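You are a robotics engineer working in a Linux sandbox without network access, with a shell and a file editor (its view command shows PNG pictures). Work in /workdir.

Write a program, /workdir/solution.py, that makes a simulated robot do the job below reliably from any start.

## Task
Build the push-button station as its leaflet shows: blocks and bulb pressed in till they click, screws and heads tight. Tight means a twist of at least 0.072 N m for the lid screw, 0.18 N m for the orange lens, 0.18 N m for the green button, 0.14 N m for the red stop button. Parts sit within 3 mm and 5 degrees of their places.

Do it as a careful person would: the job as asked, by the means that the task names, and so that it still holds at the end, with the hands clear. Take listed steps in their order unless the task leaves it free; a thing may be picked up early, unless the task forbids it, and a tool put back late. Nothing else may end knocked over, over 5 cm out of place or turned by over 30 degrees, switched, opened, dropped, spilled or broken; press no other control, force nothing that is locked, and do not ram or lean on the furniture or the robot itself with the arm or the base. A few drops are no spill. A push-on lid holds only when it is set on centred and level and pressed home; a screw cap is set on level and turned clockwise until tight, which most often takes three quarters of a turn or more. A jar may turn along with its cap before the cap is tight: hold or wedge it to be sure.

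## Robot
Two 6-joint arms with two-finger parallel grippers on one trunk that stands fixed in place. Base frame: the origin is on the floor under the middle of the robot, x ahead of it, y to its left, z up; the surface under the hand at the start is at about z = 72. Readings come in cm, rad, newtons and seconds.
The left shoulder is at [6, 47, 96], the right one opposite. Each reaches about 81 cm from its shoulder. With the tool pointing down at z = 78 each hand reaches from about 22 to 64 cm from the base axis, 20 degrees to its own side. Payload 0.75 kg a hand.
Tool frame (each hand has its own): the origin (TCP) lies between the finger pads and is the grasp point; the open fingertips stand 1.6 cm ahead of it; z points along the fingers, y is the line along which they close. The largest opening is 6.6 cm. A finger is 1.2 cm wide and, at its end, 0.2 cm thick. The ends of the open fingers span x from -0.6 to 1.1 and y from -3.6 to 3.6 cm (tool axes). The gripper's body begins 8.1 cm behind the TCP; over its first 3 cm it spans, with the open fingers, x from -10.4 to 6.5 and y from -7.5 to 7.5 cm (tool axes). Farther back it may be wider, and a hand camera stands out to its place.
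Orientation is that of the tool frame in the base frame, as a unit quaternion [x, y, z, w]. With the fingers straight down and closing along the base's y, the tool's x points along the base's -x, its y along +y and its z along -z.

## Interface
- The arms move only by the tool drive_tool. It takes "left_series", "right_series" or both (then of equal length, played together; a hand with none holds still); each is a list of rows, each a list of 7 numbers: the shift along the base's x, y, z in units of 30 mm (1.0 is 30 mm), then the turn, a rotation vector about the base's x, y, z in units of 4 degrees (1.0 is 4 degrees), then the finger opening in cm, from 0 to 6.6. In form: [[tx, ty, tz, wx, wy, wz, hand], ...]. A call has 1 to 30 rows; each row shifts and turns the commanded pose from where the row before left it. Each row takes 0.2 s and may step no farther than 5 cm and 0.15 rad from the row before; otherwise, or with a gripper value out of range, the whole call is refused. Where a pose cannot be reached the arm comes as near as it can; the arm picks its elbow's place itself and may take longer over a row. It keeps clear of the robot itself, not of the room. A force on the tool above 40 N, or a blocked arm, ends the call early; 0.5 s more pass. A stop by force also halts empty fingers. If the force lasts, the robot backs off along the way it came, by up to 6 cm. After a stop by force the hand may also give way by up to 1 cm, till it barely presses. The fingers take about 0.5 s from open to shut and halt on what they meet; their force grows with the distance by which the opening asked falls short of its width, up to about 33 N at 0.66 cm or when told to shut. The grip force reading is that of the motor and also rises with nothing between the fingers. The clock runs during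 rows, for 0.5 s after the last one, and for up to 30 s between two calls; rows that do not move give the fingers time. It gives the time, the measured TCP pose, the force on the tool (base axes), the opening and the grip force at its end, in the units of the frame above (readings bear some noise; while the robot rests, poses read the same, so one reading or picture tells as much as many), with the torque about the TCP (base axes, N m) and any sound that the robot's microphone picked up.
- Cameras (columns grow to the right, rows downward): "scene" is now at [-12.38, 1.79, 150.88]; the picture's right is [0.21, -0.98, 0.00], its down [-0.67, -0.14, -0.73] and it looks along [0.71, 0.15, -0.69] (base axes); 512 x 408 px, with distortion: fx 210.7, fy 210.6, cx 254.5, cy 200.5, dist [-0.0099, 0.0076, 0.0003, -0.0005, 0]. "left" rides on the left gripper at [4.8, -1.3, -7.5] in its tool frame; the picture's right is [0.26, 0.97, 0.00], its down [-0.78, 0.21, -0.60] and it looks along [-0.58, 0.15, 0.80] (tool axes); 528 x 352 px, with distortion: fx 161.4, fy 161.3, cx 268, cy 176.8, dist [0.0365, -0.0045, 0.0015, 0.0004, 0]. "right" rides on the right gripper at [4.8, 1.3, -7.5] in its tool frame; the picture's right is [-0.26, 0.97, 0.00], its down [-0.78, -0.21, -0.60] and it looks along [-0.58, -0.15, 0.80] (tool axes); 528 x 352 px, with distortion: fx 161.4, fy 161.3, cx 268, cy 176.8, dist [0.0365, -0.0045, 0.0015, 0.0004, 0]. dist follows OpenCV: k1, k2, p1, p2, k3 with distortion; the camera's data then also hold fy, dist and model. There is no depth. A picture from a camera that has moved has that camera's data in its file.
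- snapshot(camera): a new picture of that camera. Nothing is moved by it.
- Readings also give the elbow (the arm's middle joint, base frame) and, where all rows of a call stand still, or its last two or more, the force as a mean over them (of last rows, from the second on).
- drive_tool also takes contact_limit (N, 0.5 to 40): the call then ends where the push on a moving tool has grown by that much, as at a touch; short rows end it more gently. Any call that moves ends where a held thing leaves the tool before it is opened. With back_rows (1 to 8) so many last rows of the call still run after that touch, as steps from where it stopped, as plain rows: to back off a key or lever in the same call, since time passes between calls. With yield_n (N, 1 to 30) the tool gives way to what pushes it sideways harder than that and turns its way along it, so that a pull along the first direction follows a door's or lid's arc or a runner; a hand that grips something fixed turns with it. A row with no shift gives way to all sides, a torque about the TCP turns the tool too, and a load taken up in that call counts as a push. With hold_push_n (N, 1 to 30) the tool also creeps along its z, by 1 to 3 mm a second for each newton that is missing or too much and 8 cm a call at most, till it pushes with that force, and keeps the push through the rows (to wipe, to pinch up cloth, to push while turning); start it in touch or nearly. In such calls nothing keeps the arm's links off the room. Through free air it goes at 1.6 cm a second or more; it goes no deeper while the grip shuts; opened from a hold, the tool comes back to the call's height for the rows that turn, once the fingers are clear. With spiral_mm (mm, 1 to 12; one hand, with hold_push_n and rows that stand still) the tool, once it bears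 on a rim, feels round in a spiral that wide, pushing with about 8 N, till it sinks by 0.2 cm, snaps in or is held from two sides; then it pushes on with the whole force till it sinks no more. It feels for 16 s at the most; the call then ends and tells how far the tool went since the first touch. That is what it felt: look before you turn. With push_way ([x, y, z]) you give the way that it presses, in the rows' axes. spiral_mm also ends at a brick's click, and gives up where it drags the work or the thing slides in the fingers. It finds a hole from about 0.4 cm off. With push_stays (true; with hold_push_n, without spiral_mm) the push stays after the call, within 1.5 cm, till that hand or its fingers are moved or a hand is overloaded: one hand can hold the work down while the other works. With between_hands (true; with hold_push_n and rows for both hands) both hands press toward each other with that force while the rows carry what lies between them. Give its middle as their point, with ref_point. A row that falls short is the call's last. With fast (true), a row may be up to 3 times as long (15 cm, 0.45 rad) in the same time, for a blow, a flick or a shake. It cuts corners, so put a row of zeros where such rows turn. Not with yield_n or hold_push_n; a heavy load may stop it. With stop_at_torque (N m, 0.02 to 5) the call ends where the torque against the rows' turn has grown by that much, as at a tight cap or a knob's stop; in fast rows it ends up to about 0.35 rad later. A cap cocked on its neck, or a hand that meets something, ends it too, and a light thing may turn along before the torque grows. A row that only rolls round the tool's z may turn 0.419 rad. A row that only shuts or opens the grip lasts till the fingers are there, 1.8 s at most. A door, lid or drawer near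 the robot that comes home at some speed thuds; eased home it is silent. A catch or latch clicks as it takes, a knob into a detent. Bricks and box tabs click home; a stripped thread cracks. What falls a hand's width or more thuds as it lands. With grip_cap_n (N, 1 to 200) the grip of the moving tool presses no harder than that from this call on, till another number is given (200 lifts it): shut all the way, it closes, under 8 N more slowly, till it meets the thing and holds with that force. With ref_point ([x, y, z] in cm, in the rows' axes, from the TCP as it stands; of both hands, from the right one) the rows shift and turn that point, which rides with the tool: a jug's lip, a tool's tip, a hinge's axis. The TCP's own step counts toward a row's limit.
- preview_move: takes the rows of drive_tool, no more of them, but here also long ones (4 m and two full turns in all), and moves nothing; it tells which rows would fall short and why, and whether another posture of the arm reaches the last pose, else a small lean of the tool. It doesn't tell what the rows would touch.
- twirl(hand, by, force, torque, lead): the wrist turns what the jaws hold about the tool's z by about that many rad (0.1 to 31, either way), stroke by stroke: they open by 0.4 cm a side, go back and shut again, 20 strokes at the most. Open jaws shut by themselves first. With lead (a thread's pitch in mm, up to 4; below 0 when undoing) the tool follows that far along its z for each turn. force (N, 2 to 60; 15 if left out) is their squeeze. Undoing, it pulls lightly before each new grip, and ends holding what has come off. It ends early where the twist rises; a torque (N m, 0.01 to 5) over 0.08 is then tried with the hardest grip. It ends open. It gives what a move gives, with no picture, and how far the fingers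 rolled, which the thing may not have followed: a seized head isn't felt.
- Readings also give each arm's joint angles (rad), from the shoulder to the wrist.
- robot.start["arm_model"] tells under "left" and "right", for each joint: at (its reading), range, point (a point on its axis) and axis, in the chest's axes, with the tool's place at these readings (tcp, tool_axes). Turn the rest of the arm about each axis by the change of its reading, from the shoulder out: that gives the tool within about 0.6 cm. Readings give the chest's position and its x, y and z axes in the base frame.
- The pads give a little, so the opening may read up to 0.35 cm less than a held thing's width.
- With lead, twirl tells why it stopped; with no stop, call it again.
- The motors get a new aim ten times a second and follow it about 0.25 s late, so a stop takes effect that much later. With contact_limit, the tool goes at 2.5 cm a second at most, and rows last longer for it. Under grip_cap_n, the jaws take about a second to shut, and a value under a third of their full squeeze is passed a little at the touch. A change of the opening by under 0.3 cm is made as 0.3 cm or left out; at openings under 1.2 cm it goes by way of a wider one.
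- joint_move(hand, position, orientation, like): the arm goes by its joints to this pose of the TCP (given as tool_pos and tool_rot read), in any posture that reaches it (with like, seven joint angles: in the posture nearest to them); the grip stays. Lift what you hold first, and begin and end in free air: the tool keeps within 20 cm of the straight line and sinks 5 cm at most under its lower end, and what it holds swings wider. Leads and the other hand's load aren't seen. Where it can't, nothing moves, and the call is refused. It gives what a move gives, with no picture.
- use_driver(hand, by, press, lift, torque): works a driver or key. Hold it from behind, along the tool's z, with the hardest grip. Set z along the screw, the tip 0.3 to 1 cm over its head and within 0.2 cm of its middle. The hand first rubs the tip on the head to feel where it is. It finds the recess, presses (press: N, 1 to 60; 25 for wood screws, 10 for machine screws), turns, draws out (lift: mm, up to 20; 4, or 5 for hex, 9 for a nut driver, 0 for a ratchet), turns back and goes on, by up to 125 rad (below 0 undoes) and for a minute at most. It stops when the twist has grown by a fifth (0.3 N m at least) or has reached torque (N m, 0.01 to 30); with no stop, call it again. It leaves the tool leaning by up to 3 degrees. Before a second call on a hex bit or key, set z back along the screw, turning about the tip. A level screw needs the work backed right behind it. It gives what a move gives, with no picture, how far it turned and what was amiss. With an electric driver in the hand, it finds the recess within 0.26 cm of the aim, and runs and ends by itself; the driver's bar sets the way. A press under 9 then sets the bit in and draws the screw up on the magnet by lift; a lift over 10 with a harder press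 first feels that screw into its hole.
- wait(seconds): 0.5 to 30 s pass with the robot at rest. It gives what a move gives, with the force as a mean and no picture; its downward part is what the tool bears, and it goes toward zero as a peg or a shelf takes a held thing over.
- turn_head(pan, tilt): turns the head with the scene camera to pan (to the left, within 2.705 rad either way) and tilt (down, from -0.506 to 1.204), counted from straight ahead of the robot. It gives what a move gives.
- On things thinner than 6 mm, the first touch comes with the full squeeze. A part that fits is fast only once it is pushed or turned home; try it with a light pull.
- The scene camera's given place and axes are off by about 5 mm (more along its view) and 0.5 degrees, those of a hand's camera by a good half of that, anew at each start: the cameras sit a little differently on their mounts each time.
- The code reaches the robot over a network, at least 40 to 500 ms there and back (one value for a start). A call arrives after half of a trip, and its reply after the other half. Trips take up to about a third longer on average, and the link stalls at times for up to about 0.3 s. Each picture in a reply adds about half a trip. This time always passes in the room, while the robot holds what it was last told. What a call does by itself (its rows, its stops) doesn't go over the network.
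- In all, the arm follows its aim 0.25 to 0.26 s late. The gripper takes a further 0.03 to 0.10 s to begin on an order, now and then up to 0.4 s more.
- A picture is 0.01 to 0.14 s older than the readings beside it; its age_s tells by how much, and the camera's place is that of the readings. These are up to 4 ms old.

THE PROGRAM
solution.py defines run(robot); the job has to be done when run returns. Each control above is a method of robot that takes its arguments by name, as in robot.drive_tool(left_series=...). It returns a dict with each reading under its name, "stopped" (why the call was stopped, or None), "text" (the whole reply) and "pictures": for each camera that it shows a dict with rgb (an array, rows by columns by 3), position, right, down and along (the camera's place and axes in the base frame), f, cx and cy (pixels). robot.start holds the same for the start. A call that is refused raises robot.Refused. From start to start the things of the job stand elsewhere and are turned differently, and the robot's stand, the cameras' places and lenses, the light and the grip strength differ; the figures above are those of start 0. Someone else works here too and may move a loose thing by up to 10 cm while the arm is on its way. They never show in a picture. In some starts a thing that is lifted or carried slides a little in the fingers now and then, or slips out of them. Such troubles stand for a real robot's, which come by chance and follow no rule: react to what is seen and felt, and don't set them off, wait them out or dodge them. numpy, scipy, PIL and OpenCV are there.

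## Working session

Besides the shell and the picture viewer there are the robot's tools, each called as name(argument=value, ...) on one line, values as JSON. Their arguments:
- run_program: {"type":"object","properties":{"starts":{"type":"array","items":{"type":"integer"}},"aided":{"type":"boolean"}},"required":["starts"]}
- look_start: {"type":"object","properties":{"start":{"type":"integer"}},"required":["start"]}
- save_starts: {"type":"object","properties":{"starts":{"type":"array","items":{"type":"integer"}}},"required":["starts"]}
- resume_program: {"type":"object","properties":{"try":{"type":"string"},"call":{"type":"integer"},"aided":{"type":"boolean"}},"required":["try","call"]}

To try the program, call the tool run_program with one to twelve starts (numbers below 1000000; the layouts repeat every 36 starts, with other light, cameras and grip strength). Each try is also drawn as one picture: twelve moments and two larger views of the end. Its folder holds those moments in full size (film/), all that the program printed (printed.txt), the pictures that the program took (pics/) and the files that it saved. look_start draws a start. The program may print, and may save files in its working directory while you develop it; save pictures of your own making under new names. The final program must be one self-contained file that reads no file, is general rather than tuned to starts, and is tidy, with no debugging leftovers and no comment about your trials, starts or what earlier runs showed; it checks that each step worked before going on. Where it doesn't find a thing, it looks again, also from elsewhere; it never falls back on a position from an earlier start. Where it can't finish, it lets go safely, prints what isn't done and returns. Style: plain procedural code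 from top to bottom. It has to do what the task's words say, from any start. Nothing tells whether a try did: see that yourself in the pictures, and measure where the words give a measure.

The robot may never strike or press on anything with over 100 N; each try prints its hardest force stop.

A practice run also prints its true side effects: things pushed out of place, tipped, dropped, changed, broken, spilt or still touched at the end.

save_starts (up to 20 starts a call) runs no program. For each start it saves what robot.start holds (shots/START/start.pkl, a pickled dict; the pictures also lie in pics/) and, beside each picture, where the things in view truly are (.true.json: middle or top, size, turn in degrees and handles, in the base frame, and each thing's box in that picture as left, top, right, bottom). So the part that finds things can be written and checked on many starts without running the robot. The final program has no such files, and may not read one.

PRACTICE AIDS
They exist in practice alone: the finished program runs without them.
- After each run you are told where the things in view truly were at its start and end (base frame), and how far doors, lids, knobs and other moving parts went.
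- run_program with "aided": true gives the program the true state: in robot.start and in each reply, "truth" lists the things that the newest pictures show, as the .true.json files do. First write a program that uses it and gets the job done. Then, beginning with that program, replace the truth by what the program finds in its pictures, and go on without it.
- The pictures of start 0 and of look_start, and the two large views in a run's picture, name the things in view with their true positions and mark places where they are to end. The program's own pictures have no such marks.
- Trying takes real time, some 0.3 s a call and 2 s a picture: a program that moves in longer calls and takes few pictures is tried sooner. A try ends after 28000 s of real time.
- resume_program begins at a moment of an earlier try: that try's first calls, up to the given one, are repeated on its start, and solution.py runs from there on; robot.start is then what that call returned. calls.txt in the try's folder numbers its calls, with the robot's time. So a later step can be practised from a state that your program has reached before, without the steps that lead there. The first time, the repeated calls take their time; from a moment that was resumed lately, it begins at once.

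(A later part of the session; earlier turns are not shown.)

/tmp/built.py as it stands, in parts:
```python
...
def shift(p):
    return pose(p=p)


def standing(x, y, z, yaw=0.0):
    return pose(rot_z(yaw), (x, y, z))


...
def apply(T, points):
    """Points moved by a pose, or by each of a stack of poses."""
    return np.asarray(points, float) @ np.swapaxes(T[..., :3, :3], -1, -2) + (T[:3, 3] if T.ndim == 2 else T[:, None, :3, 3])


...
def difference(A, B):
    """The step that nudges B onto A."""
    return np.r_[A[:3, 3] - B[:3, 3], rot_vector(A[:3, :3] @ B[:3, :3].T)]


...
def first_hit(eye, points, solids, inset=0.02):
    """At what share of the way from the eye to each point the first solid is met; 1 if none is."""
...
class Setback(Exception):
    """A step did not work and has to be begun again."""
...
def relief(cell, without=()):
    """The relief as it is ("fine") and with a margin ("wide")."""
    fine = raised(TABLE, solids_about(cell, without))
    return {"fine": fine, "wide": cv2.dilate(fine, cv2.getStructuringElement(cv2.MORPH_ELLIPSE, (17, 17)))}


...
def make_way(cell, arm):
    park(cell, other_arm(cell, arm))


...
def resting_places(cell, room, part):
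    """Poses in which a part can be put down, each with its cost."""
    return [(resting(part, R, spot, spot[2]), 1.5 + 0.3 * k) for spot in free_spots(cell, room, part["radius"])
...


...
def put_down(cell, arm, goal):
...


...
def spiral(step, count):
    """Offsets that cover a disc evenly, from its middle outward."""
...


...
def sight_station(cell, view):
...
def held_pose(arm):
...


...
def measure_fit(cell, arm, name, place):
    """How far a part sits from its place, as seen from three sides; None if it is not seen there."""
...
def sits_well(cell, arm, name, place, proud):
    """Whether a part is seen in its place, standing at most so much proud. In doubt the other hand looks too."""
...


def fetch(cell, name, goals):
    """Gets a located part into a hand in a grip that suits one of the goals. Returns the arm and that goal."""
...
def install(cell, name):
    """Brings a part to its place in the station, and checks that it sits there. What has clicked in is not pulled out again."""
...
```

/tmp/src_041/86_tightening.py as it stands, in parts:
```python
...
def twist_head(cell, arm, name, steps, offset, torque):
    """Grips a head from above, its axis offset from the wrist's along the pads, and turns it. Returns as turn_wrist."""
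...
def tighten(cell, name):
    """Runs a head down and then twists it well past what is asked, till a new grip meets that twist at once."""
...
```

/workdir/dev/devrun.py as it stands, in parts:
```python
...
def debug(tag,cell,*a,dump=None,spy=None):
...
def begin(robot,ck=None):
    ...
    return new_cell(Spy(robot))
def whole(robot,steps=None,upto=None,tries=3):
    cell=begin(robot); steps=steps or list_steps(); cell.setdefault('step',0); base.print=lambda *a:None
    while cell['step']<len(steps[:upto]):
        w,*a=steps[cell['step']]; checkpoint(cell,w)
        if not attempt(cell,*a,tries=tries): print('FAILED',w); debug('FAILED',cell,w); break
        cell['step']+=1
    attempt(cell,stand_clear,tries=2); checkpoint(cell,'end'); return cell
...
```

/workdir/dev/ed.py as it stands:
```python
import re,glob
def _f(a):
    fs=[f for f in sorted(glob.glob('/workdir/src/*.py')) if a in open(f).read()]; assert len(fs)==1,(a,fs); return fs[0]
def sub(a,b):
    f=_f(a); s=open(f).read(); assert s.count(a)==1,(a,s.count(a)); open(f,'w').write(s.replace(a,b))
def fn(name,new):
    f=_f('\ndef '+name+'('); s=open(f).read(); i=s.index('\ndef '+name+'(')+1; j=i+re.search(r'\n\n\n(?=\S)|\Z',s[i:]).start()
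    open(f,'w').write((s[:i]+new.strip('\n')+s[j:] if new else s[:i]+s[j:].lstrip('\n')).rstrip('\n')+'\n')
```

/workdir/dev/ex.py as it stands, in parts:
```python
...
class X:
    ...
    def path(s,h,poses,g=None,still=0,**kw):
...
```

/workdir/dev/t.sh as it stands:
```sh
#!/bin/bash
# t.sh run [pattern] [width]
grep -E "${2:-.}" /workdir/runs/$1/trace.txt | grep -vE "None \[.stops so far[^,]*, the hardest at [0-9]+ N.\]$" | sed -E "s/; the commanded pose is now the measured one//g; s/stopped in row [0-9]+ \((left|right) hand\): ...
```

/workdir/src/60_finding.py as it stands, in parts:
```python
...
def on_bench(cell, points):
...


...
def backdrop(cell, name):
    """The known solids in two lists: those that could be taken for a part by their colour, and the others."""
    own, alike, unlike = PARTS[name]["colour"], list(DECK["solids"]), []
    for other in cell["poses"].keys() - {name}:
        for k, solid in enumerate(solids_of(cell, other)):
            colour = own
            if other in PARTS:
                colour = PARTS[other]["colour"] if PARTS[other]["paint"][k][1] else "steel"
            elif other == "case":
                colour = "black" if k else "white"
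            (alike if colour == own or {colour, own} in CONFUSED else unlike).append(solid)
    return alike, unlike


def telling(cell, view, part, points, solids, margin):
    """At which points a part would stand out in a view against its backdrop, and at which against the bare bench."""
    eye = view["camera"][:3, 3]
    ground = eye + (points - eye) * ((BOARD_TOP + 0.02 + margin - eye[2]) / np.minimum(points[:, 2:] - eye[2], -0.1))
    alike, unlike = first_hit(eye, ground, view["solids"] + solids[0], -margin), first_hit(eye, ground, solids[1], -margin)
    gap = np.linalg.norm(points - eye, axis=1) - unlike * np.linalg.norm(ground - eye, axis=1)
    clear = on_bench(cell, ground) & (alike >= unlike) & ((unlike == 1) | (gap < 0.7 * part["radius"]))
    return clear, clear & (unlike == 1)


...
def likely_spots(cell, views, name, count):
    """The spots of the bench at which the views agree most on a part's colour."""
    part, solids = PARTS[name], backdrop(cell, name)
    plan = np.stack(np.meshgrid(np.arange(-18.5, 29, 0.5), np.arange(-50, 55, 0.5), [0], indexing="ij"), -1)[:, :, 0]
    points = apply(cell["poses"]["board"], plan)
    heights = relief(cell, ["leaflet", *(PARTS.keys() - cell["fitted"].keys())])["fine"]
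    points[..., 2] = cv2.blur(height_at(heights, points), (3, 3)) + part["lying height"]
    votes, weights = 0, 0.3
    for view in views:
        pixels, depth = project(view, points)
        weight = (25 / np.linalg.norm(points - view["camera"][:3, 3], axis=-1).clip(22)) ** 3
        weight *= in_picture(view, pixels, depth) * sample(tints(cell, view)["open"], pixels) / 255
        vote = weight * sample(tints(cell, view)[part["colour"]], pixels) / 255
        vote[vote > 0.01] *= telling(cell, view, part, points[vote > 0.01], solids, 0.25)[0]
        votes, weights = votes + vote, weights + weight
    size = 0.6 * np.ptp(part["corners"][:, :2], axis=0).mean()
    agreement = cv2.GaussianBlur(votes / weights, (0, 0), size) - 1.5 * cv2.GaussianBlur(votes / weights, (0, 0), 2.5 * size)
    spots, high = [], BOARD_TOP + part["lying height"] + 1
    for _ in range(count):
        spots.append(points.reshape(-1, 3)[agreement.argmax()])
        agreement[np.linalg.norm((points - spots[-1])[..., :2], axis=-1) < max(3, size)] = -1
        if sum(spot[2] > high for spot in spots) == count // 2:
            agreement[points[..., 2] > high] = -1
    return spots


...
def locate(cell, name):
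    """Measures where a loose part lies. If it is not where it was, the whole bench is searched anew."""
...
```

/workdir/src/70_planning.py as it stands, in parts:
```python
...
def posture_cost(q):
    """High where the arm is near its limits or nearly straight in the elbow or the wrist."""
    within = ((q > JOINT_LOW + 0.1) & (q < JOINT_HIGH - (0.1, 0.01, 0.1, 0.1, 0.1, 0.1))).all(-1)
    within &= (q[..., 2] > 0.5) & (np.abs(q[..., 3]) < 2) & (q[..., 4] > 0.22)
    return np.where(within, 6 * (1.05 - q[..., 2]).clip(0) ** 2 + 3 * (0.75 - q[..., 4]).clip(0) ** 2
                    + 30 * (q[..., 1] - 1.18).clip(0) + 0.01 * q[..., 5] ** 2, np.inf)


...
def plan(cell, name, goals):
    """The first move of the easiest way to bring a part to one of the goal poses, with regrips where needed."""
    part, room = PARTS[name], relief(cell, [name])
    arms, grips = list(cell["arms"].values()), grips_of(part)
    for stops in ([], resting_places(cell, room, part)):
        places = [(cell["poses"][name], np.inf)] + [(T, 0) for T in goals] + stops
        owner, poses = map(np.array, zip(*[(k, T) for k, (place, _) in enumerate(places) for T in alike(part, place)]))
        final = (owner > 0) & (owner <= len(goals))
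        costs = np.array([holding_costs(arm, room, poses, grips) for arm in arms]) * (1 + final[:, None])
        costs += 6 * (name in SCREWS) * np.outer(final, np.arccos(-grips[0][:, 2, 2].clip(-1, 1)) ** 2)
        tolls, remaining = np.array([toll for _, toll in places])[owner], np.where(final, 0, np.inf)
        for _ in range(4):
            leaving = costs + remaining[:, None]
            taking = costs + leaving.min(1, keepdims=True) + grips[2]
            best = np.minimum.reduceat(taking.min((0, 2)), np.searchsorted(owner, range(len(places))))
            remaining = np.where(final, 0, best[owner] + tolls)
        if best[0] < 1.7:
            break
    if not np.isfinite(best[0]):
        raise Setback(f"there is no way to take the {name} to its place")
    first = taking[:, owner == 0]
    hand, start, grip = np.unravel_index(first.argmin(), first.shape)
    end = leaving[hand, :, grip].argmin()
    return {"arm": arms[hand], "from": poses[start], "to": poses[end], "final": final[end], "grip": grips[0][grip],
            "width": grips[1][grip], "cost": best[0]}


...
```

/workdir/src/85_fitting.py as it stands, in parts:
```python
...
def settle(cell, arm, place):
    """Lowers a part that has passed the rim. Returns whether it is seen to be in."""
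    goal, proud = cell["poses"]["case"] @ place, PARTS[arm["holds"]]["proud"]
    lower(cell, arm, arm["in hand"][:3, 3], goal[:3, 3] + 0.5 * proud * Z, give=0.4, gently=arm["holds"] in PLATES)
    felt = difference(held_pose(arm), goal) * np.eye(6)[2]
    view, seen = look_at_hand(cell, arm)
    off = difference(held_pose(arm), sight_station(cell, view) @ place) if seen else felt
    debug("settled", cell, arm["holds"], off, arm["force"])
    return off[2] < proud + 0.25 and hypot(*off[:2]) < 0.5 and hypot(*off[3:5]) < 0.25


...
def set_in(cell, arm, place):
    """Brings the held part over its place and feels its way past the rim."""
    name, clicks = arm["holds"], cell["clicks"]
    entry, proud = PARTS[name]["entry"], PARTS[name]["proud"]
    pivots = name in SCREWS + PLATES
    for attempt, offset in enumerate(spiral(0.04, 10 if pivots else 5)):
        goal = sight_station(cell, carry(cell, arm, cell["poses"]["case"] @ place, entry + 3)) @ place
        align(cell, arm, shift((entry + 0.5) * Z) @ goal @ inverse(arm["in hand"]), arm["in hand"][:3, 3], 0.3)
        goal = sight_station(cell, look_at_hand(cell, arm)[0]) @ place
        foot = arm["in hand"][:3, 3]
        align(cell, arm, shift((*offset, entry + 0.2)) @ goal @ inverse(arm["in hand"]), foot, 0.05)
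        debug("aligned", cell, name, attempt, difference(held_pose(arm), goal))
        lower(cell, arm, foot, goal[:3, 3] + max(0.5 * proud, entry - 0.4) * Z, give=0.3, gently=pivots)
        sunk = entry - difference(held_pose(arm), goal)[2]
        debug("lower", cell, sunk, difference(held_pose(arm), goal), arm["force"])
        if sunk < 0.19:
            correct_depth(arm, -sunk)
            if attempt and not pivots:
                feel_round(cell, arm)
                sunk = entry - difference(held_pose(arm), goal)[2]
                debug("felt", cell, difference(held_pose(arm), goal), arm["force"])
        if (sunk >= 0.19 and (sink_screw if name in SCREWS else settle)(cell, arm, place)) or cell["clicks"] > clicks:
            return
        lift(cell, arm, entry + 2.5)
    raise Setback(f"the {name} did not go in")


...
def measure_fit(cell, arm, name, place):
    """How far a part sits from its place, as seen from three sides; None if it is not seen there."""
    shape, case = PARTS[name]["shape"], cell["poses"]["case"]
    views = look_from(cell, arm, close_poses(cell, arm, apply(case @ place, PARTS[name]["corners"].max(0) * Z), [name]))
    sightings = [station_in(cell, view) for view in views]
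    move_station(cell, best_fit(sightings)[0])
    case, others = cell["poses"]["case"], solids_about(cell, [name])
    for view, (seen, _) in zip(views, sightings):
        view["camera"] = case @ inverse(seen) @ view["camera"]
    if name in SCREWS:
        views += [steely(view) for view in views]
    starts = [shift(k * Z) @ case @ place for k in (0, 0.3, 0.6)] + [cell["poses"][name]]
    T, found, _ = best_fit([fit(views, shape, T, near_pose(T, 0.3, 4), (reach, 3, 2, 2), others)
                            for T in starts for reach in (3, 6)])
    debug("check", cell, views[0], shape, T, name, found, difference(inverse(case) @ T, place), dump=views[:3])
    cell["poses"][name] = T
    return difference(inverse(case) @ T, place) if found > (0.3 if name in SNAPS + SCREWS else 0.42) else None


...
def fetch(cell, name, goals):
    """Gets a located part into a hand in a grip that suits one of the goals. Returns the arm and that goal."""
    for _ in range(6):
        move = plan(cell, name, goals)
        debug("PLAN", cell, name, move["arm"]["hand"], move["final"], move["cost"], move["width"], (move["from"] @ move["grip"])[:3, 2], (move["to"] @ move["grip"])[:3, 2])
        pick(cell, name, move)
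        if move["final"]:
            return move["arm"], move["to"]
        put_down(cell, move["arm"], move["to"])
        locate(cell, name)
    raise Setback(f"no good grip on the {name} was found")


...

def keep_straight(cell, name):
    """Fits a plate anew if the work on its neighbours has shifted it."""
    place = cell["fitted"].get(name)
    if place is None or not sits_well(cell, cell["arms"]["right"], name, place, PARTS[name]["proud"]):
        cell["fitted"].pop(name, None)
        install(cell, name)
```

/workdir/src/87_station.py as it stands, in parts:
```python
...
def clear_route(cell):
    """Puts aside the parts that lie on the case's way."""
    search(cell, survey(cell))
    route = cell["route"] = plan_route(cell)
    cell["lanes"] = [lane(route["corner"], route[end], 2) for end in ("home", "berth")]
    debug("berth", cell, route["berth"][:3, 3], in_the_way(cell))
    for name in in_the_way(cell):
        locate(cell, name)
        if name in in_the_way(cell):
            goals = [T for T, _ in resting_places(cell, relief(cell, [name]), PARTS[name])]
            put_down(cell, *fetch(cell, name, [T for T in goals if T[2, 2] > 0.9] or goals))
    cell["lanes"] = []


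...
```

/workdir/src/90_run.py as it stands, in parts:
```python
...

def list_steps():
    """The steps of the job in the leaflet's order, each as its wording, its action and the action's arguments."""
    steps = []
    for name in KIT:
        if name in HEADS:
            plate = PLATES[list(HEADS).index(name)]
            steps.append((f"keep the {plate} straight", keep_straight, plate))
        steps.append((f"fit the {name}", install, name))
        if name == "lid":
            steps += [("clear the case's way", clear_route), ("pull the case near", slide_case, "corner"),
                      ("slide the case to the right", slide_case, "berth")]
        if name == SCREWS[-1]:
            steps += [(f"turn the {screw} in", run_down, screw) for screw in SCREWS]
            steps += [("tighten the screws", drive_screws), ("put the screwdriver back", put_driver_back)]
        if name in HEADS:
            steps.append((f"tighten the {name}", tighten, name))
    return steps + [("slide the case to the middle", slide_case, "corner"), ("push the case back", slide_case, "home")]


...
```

```bash
cd /workdir/dev; python - <<'EOF'
from ed import *
sub('''    starts = [shift(k * Z) @ case @ place for k in (0, 0.3, 0.6)] + [cell["poses"][name]]
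''','''    starts = [shift(k * Z) @ case @ place for k in (0, 0.3, 0.6)] + [cell["poses"][name]]
    if name in PLATES:
        starts += [case @ place @ standing(0, 0, 0.05, yaw) for yaw in np.radians(range(-60, 61, 10))]
''')
sub('''    off = difference(held_pose(arm), sight_station(cell, view) @ place) if seen else felt
''','''    off = difference(held_pose(arm), sight_station(cell, view) @ place) if seen else felt
    if off[2] < -0.3:
        off = felt
''')
sub('''            if attempt and not pivots:''','''            if (count or name == "bulb") and not pivots:''')
sub('''    for attempt, offset in enumerate(spiral(0.04, 10 if pivots else 5)):''','''    for count, offset in enumerate(spiral(0.04, 10 if pivots else 5)):''')
sub('debug("aligned", cell, name, attempt,','debug("aligned", cell, name, count,')
fn('keep_straight','''
def secure(cell, name):
    """Fits a part unless it is seen to sit in its place already."""
    place = cell["fitted"].get(name)
    if place is None or not sits_well(cell, cell["arms"]["right"], name, place, PARTS[name]["proud"]):
        cell["fitted"].pop(name, None)
        install(cell, name)


def put_aside(cell, name):
    """Takes a located part to a free spot of the bench, upright if it can stand."""
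    goals = [T for T, _ in resting_places(cell, relief(cell, [name]), PARTS[name])]
    put_down(cell, *fetch(cell, name, [T for T in goals if T[2, 2] > 0.9] or goals))
''')
sub('''            goals = [T for T, _ in resting_places(cell, relief(cell, [name]), PARTS[name])]
            put_down(cell, *fetch(cell, name, [T for T in goals if T[2, 2] > 0.9] or goals))
''','''            put_aside(cell, name)
''')
open('/workdir/src/86_tightening.py','a').write('''

def take_off(cell, name):
    """Unscrews a head and puts it aside."""
    arm = cell["arms"]["right"]
    make_way(cell, arm)
    for _ in range(4):
        twist_head(cell, arm, name, [-0.2] * 28, 0.1, 1)
    del cell["fitted"][name]
    locate(cell, name)
    put_aside(cell, name)


def mount_head(cell, name, plate):
    """Screws a head on over its plate. If the plate has turned aside by then, the head comes off again."""
    if name not in cell["fitted"]:
        secure(cell, plate)
    secure(cell, name)
    tighten(cell, name)
    offs = (measure_fit(cell, cell["arms"][hand], plate, cell["fitted"][plate]) for hand in ("right", "left"))
    if all(off is not None and abs(off[5]) > radians(8) for off in offs):
        take_off(cell, name)
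        raise Setback(f"the {plate} has turned under the {name}")
''')
fn('list_steps','''
def list_steps():
    """The steps of the job in the leaflet's order, each as its wording, its action and the action's arguments."""
    steps = [(f"fit the {name}", install, name) for name in SNAPS + ["lid"]]
    steps += [("clear the case's way", clear_route), ("pull the case near", slide_case, "corner"),
              ("slide the case to the right", slide_case, "berth")]
    steps += [(f"set the {screw} in", install, screw) for screw in SCREWS]
    steps += [(f"turn the {screw} in", run_down, screw) for screw in SCREWS]
    steps += [("tighten the screws", drive_screws), ("put the screwdriver back", put_driver_back)]
    steps += [(f"fit the {plate}", install, plate) for plate in PLATES]
    steps += [(f"screw the {head} on tight", mount_head, head, plate) for head, plate in zip(HEADS, PLATES)]
    return steps + [("slide the case to the middle", slide_case, "corner"), ("push the case back", slide_case, "home")]
''')
EOF
python - <<'EOF'
from base import *
for k,s in enumerate(list_steps()): print(k,s[0])
EOF
../dev/t.sh 041_start30 "black plate" 150; grep -h "aligned bulb" ../runs/041*/trace.txt | cut -d' ' -f5 | sort | uniq -c
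```

```text
0 fit the white lamp block
1 fit the green switch block
2 fit the red switch block
3 fit the bulb
4 fit the lid
5 clear the case's way
6 pull the case near
7 slide the case to the right
8 set the right screw in
9 set the left screw in
10 turn the right screw in
11 turn the left screw in
12 tighten the screws
13 put the screwdriver back
14 fit the black plate
15 fit the white plate
16 fit the red plate
17 screw the green button on tight
18 screw the orange lens on tight
19 screw the red stop button on tight
20 slide the case to the middle
21 push the case back
[963 1937s] CHECKPOINT fit the black plate cpu 59 real 2151
[970 1955s] inspect black plate .459 [27.715 17.053 73.308]
[970 1955s] PLAN black plate left False 2.213 1.13 [-.174 .005 -.985] [-.174 -. -.985]
[998 2006s] inspect black plate .458 [29.227 6.233 73.933]
[998 2006s] PLAN black plate right True .116 3.06 [-.001 -.002 -1.] [. . -1.]
[1015 2044s] aligned black plate 0 [-.031 .033 1.219 .006 -.002 -.002]
[1022 2050s] settled black plate [-.164 .035 -.626 .02 .26 .018] [-1.4 -.9 5.2]
[1032 2069s] aligned black plate 1 [-.013 .034 1.193 .008 -.002 .002]
[1039 2076s] settled black plate [-.212 .005 -.577 .007 .262 .01] [-1.1 -.6 4.8]
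[1050 2097s] aligned black plate 2 [-.048 -.015 1.158 .008 -.003 -.001]
[1057 2103s] settled black plate [-.092 .109 -.746 .011 .264 .007] [-.9 -1.9 6.3]
[1066 2120s] aligned black plate 3 [-.011 -.097 1.216 .006 -.005 -.003]
[1073 2126s] settled black plate [-.208 -.038 -.555 .001 .268 -.] [-.6 -1.4 6.]
[1082 2142s] aligned black plate 4 [.042 .058 1.236 .004 . .]
[1089 2149s] settled black plate [-.216 -.035 -.533 -.005 .281 -.003] [-2.4 -2.7 7.5]
[1099 2167s] aligned black plate 5 [-.062 .031 1.219 .008 -.002 -.002]
[1105 2172s] settled black plate [-.063 .043 -.727 .011 .245 .007] [-.7 -1. 5.4]
[1114 2188s] check black plate .618 [-.011 -.02 .115 -.014 .008 .031]
[1234 2429s] CHECKPOINT keep the black plate straight cpu 78 real 2677
[1240 2444s] check black plate .62 [-.006 -.004 .084 -.011 .005 .03]
     12 0
     12 1
      2 2
      1 3
```

```bash
cd /workdir/dev; python - <<'EOF'
from ed import *
sub('''    offs = (measure_fit(cell, cell["arms"][hand], plate, cell["fitted"][plate]) for hand in ("right", "left"))
    if all(off is not None and abs(off[5]) > radians(8) for off in offs):
''','''    off = measure_fit(cell, cell["arms"]["right"], plate, cell["fitted"][plate])
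    if off is not None and abs(off[5]) > radians(8):
''')
s=open('devrun.py').read()
s=s.replace("def whole(robot,steps=None,upto=None,tries=3):\n    cell=begin(robot);","def whole(robot,steps=None,upto=None,tries=3,step=None):\n    cell=begin(robot)\n    if step is not None: cell['step']=step\n   ")
open('devrun.py','w').write(s)
EOF
cat > ../solution.py <<'EOF'
import sys; sys.path.insert(0,'/workdir/dev')
from devrun import *
def run(robot):
    whole(robot,step=19)
EOF
python -c "import devrun"; python build.py /tmp/x.py
```

```text
unused globals []
backdrop shadows {'alike'}
telling shadows {'alike'}
likely_spots shadows {'plan'}
posture_cost shadows {'within'}
plan shadows {'grip'}
2181 lines; longest 137
```

resume_program(try="041_start16", call=1554, aided=true)

```text
start 16: the program ran to its end; ended at 3182 s after 301 calls; force stops 0; side effects: none; picture: runs/042_start16/film.png
truly, at the start (base frame, cm): station lid middle [33.8, 0.0, 74.8], turned -90.0 degrees; white legend plate middle [49.9, 40.0, 72.4], turned 80.0 degrees; black legend plate middle [31.8, 18.0, 73.3], turned -177.0 degrees; red legend plate middle [42.6, 30.5, 73.3], turned -90.0 degrees; white lamp block middle [26.2, 8.8, 73.8], turned 77.0 degrees; green switch block middle [59.7, 31.0, 72.9], turned -75.0 degrees; red switch block middle [54.5, 23.1, 73.8], turned 94.0 degrees; pilot bulb middle [33.5, 26.6, 73.5], turned 63.0 degrees; lid screw middle [42.3, -16.8, 74.9], turned -90.0 degrees; orange lens middle [25.2, -7.6, 74.2], turned -149.0 degrees; green button middle [31.6, -38.1, 73.4], turned 98.0 degrees; red stop button middle [27.5, -18.6, 74.3], turned -122.0 degrees; station case middle [45.3, 0.0, 74.8], turned -90.0 degrees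; button kit board middle [41.3, 0.0, 73.6], turned -90.0 degrees; red screwdriver middle [50.3, -24.5, 74.4], turned 90.0 degrees
truly, at the end (base frame, cm): station lid middle [45.1, -0.5, 78.3], turned -94.0 degrees; white legend plate middle [44.7, 4.1, 79.7], turned -95.0 degrees; black legend plate middle [44.4, -0.4, 79.7], turned -94.0 degrees; red legend plate middle [44.1, -5.0, 79.7], turned -95.0 degrees; lid screw middle [44.6, -8.3, 77.7], turned -114.0 degrees; lid screw middle [45.6, 7.2, 77.7], turned -98.0 degrees; orange lens middle [45.4, 4.1, 80.8], turned -108.0 degrees; green button middle [45.1, -0.5, 80.4], turned -140.0 degrees; red stop button middle [44.8, -5.1, 81.0], turned 19.0 degrees; red screwdriver middle [49.9, -24.7, 74.4], turned 89.0 degrees
```

```bash
cd /workdir; dev/t.sh 042_start16 "CHECKPOINT|turned|check |SETBACK|inspect|PLAN|NOTE" 190
```

```text
[1554 2660s] CHECKPOINT screw the red stop button on tight cpu 2 real 2746
[1560 2673s] check red stop button .704 [.009 -.035 .094 -.014 .007 -.006]
[1569 2688s] the torque grew by the amount asked [' the torque grew by the amount asked']
[1570 2688s] turned red stop button .112 .064 -.1 [-.7 -.7 -1.2] 3.6 [(81.1, 241.0)]
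[1584 2708s] the torque grew by the amount asked [' the torque grew by the amount asked']
[1585 2708s] turned red stop button .175 .107 -.12 [.2 -.2 -2.6] 3.6 [(81.1, 236.0)]
[1595 2724s] check red stop button .683 [.099 .016 .084 .01 -.037 -.011]
[1601 2738s] check red plate .624 [.015 -.059 -.05 .044 .08 -1.132]
[1613 2764s] turned red stop button 1 inf -.07 [.2 -2.7 8.6] 3.6 [(81.2, 197.0)]
[1627 2792s] turned red stop button 1 inf -.07 [-2. -.4 7.9] 3.62 [(81.3, 157.0)]
[1641 2821s] turned red stop button 1 inf -.07 [-1.2 .4 5.6] 3.66 [(81.3, 117.0)]
[1656 2852s] turned red stop button 1 inf -.08 [-.9 -1.3 5.6] 3.66 [(81.3, 78.0)]
[1666 2871s] inspect red stop button .562 [33.092 -14.799 80.86]
[1666 2871s] PLAN red stop button right True .036 3.76 [-.122 -.119 -.985] [-.15 -.087 -.985]
[1687 2898s] SETBACK the red plate has turned under the red stop button
[1695 2912s] check red plate .737 [-.038 -.017 .006 -.008 .017 -.008]
[1701 2927s] inspect red stop button .679 [39.249 -28.779 74.423]
[1701 2927s] PLAN red stop button right True .03 3.76 [. . -1.] [. . -1.]
[1731 2970s] check red stop button .684 [.121 .063 .299 .027 -.039 .007]
[1741 2993s] turned red stop button .112 inf .06 [-.4 -.7 -.6] 3.6 [(81.1, 148.0)]
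[1755 3024s] turned red stop button .112 inf .05 [-.7 .6 1.2] 3.64 [(81.0, 188.0)]
[1769 3051s] the torque grew by the amount asked [' the torque grew by the amount asked']
[1770 3051s] turned red stop button .112 1.192 -.21 [. -.8 3.] 3.66 [(81.0, 120.0)]
[1783 3068s] the torque grew by the amount asked [' the torque grew by the amount asked']
[1784 3068s] turned red stop button .175 .131 -.27 [-1.5 .7 1.1] 3.64 [(81.0, 113.0)]
[1794 3084s] check red stop button .75 [.057 -.113 .006 -.052 -.011 -.018]
[1800 3097s] check red plate .612 [-.03 -.075 .005 -.025 -.009 -.025]
[1800 3097s] CHECKPOINT slide the case to the middle cpu 11 real 3274
[1826 3139s] CHECKPOINT push the case back cpu 11 real 3330
[1855 3182s] CHECKPOINT end cpu 12 real 3405
```

```bash
cd /workdir/dev; python - <<'EOF'
from ed import *
sub('''    own, alike, unlike = PARTS[name]["colour"], list(DECK["solids"]), []''','''    own, similar, distinct = PARTS[name]["colour"], list(DECK["solids"]), []''')
sub('''            (alike if colour == own or {colour, own} in CONFUSED else unlike).append(solid)
    return alike, unlike''','''            (similar if colour == own or {colour, own} in CONFUSED else distinct).append(solid)
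    return similar, distinct''')
sub('''    alike, unlike = first_hit(eye, ground, view["solids"] + solids[0], -margin), first_hit(eye, ground, solids[1], -margin)
    gap = np.linalg.norm(points - eye, axis=1) - unlike * np.linalg.norm(ground - eye, axis=1)
    clear = on_bench(cell, ground) & (alike >= unlike) & ((unlike == 1) | (gap < 0.7 * part["radius"]))
    return clear, clear & (unlike == 1)''','''    similar, distinct = (first_hit(eye, ground, group, -margin) for group in (view["solids"] + solids[0], solids[1]))
    gap = np.linalg.norm(points - eye, axis=1) - distinct * np.linalg.norm(ground - eye, axis=1)
    clear = on_bench(cell, ground) & (similar >= distinct) & ((distinct == 1) | (gap < 0.7 * part["radius"]))
    return clear, clear & (distinct == 1)''')
sub('''    plan = np.stack(np.meshgrid(''','''    grid = np.stack(np.meshgrid(''')
sub('''apply(cell["poses"]["board"], plan)''','''apply(cell["poses"]["board"], grid)''')
sub('''    within = ((q > JOINT_LOW''','''    usable = ((q > JOINT_LOW''')
sub('''    within &= (q''','''    usable &= (q''')
sub('''np.where(within, 6''','''np.where(usable, 6''')
sub('''    hand, start, grip = np.unravel_index(first.argmin(), first.shape)
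    end = leaving[hand, :, grip].argmin()
    return {"arm": arms[hand], "from": poses[start], "to": poses[end], "final": final[end], "grip": grips[0][grip],
            "width": grips[1][grip], "cost": best[0]}''','''    hand, start, hold = np.unravel_index(first.argmin(), first.shape)
    end = leaving[hand, :, hold].argmin()
    return {"arm": arms[hand], "from": poses[start], "to": poses[end], "final": final[end], "grip": grips[0][hold],
            "width": grips[1][hold]}''')
sub('''move["final"], move["cost"], move["width"]''','''move["final"], move["width"]''')
EOF
python build.py; cd ..; python -c "
import solution; print('ok')"; grep -n "debug\|checkpoint" solution.py; cp -r src /tmp/src_043; awk 'length>130' solution.py | wc -l
```

```text
unused globals []
2181 lines; longest 137
ok
6
```

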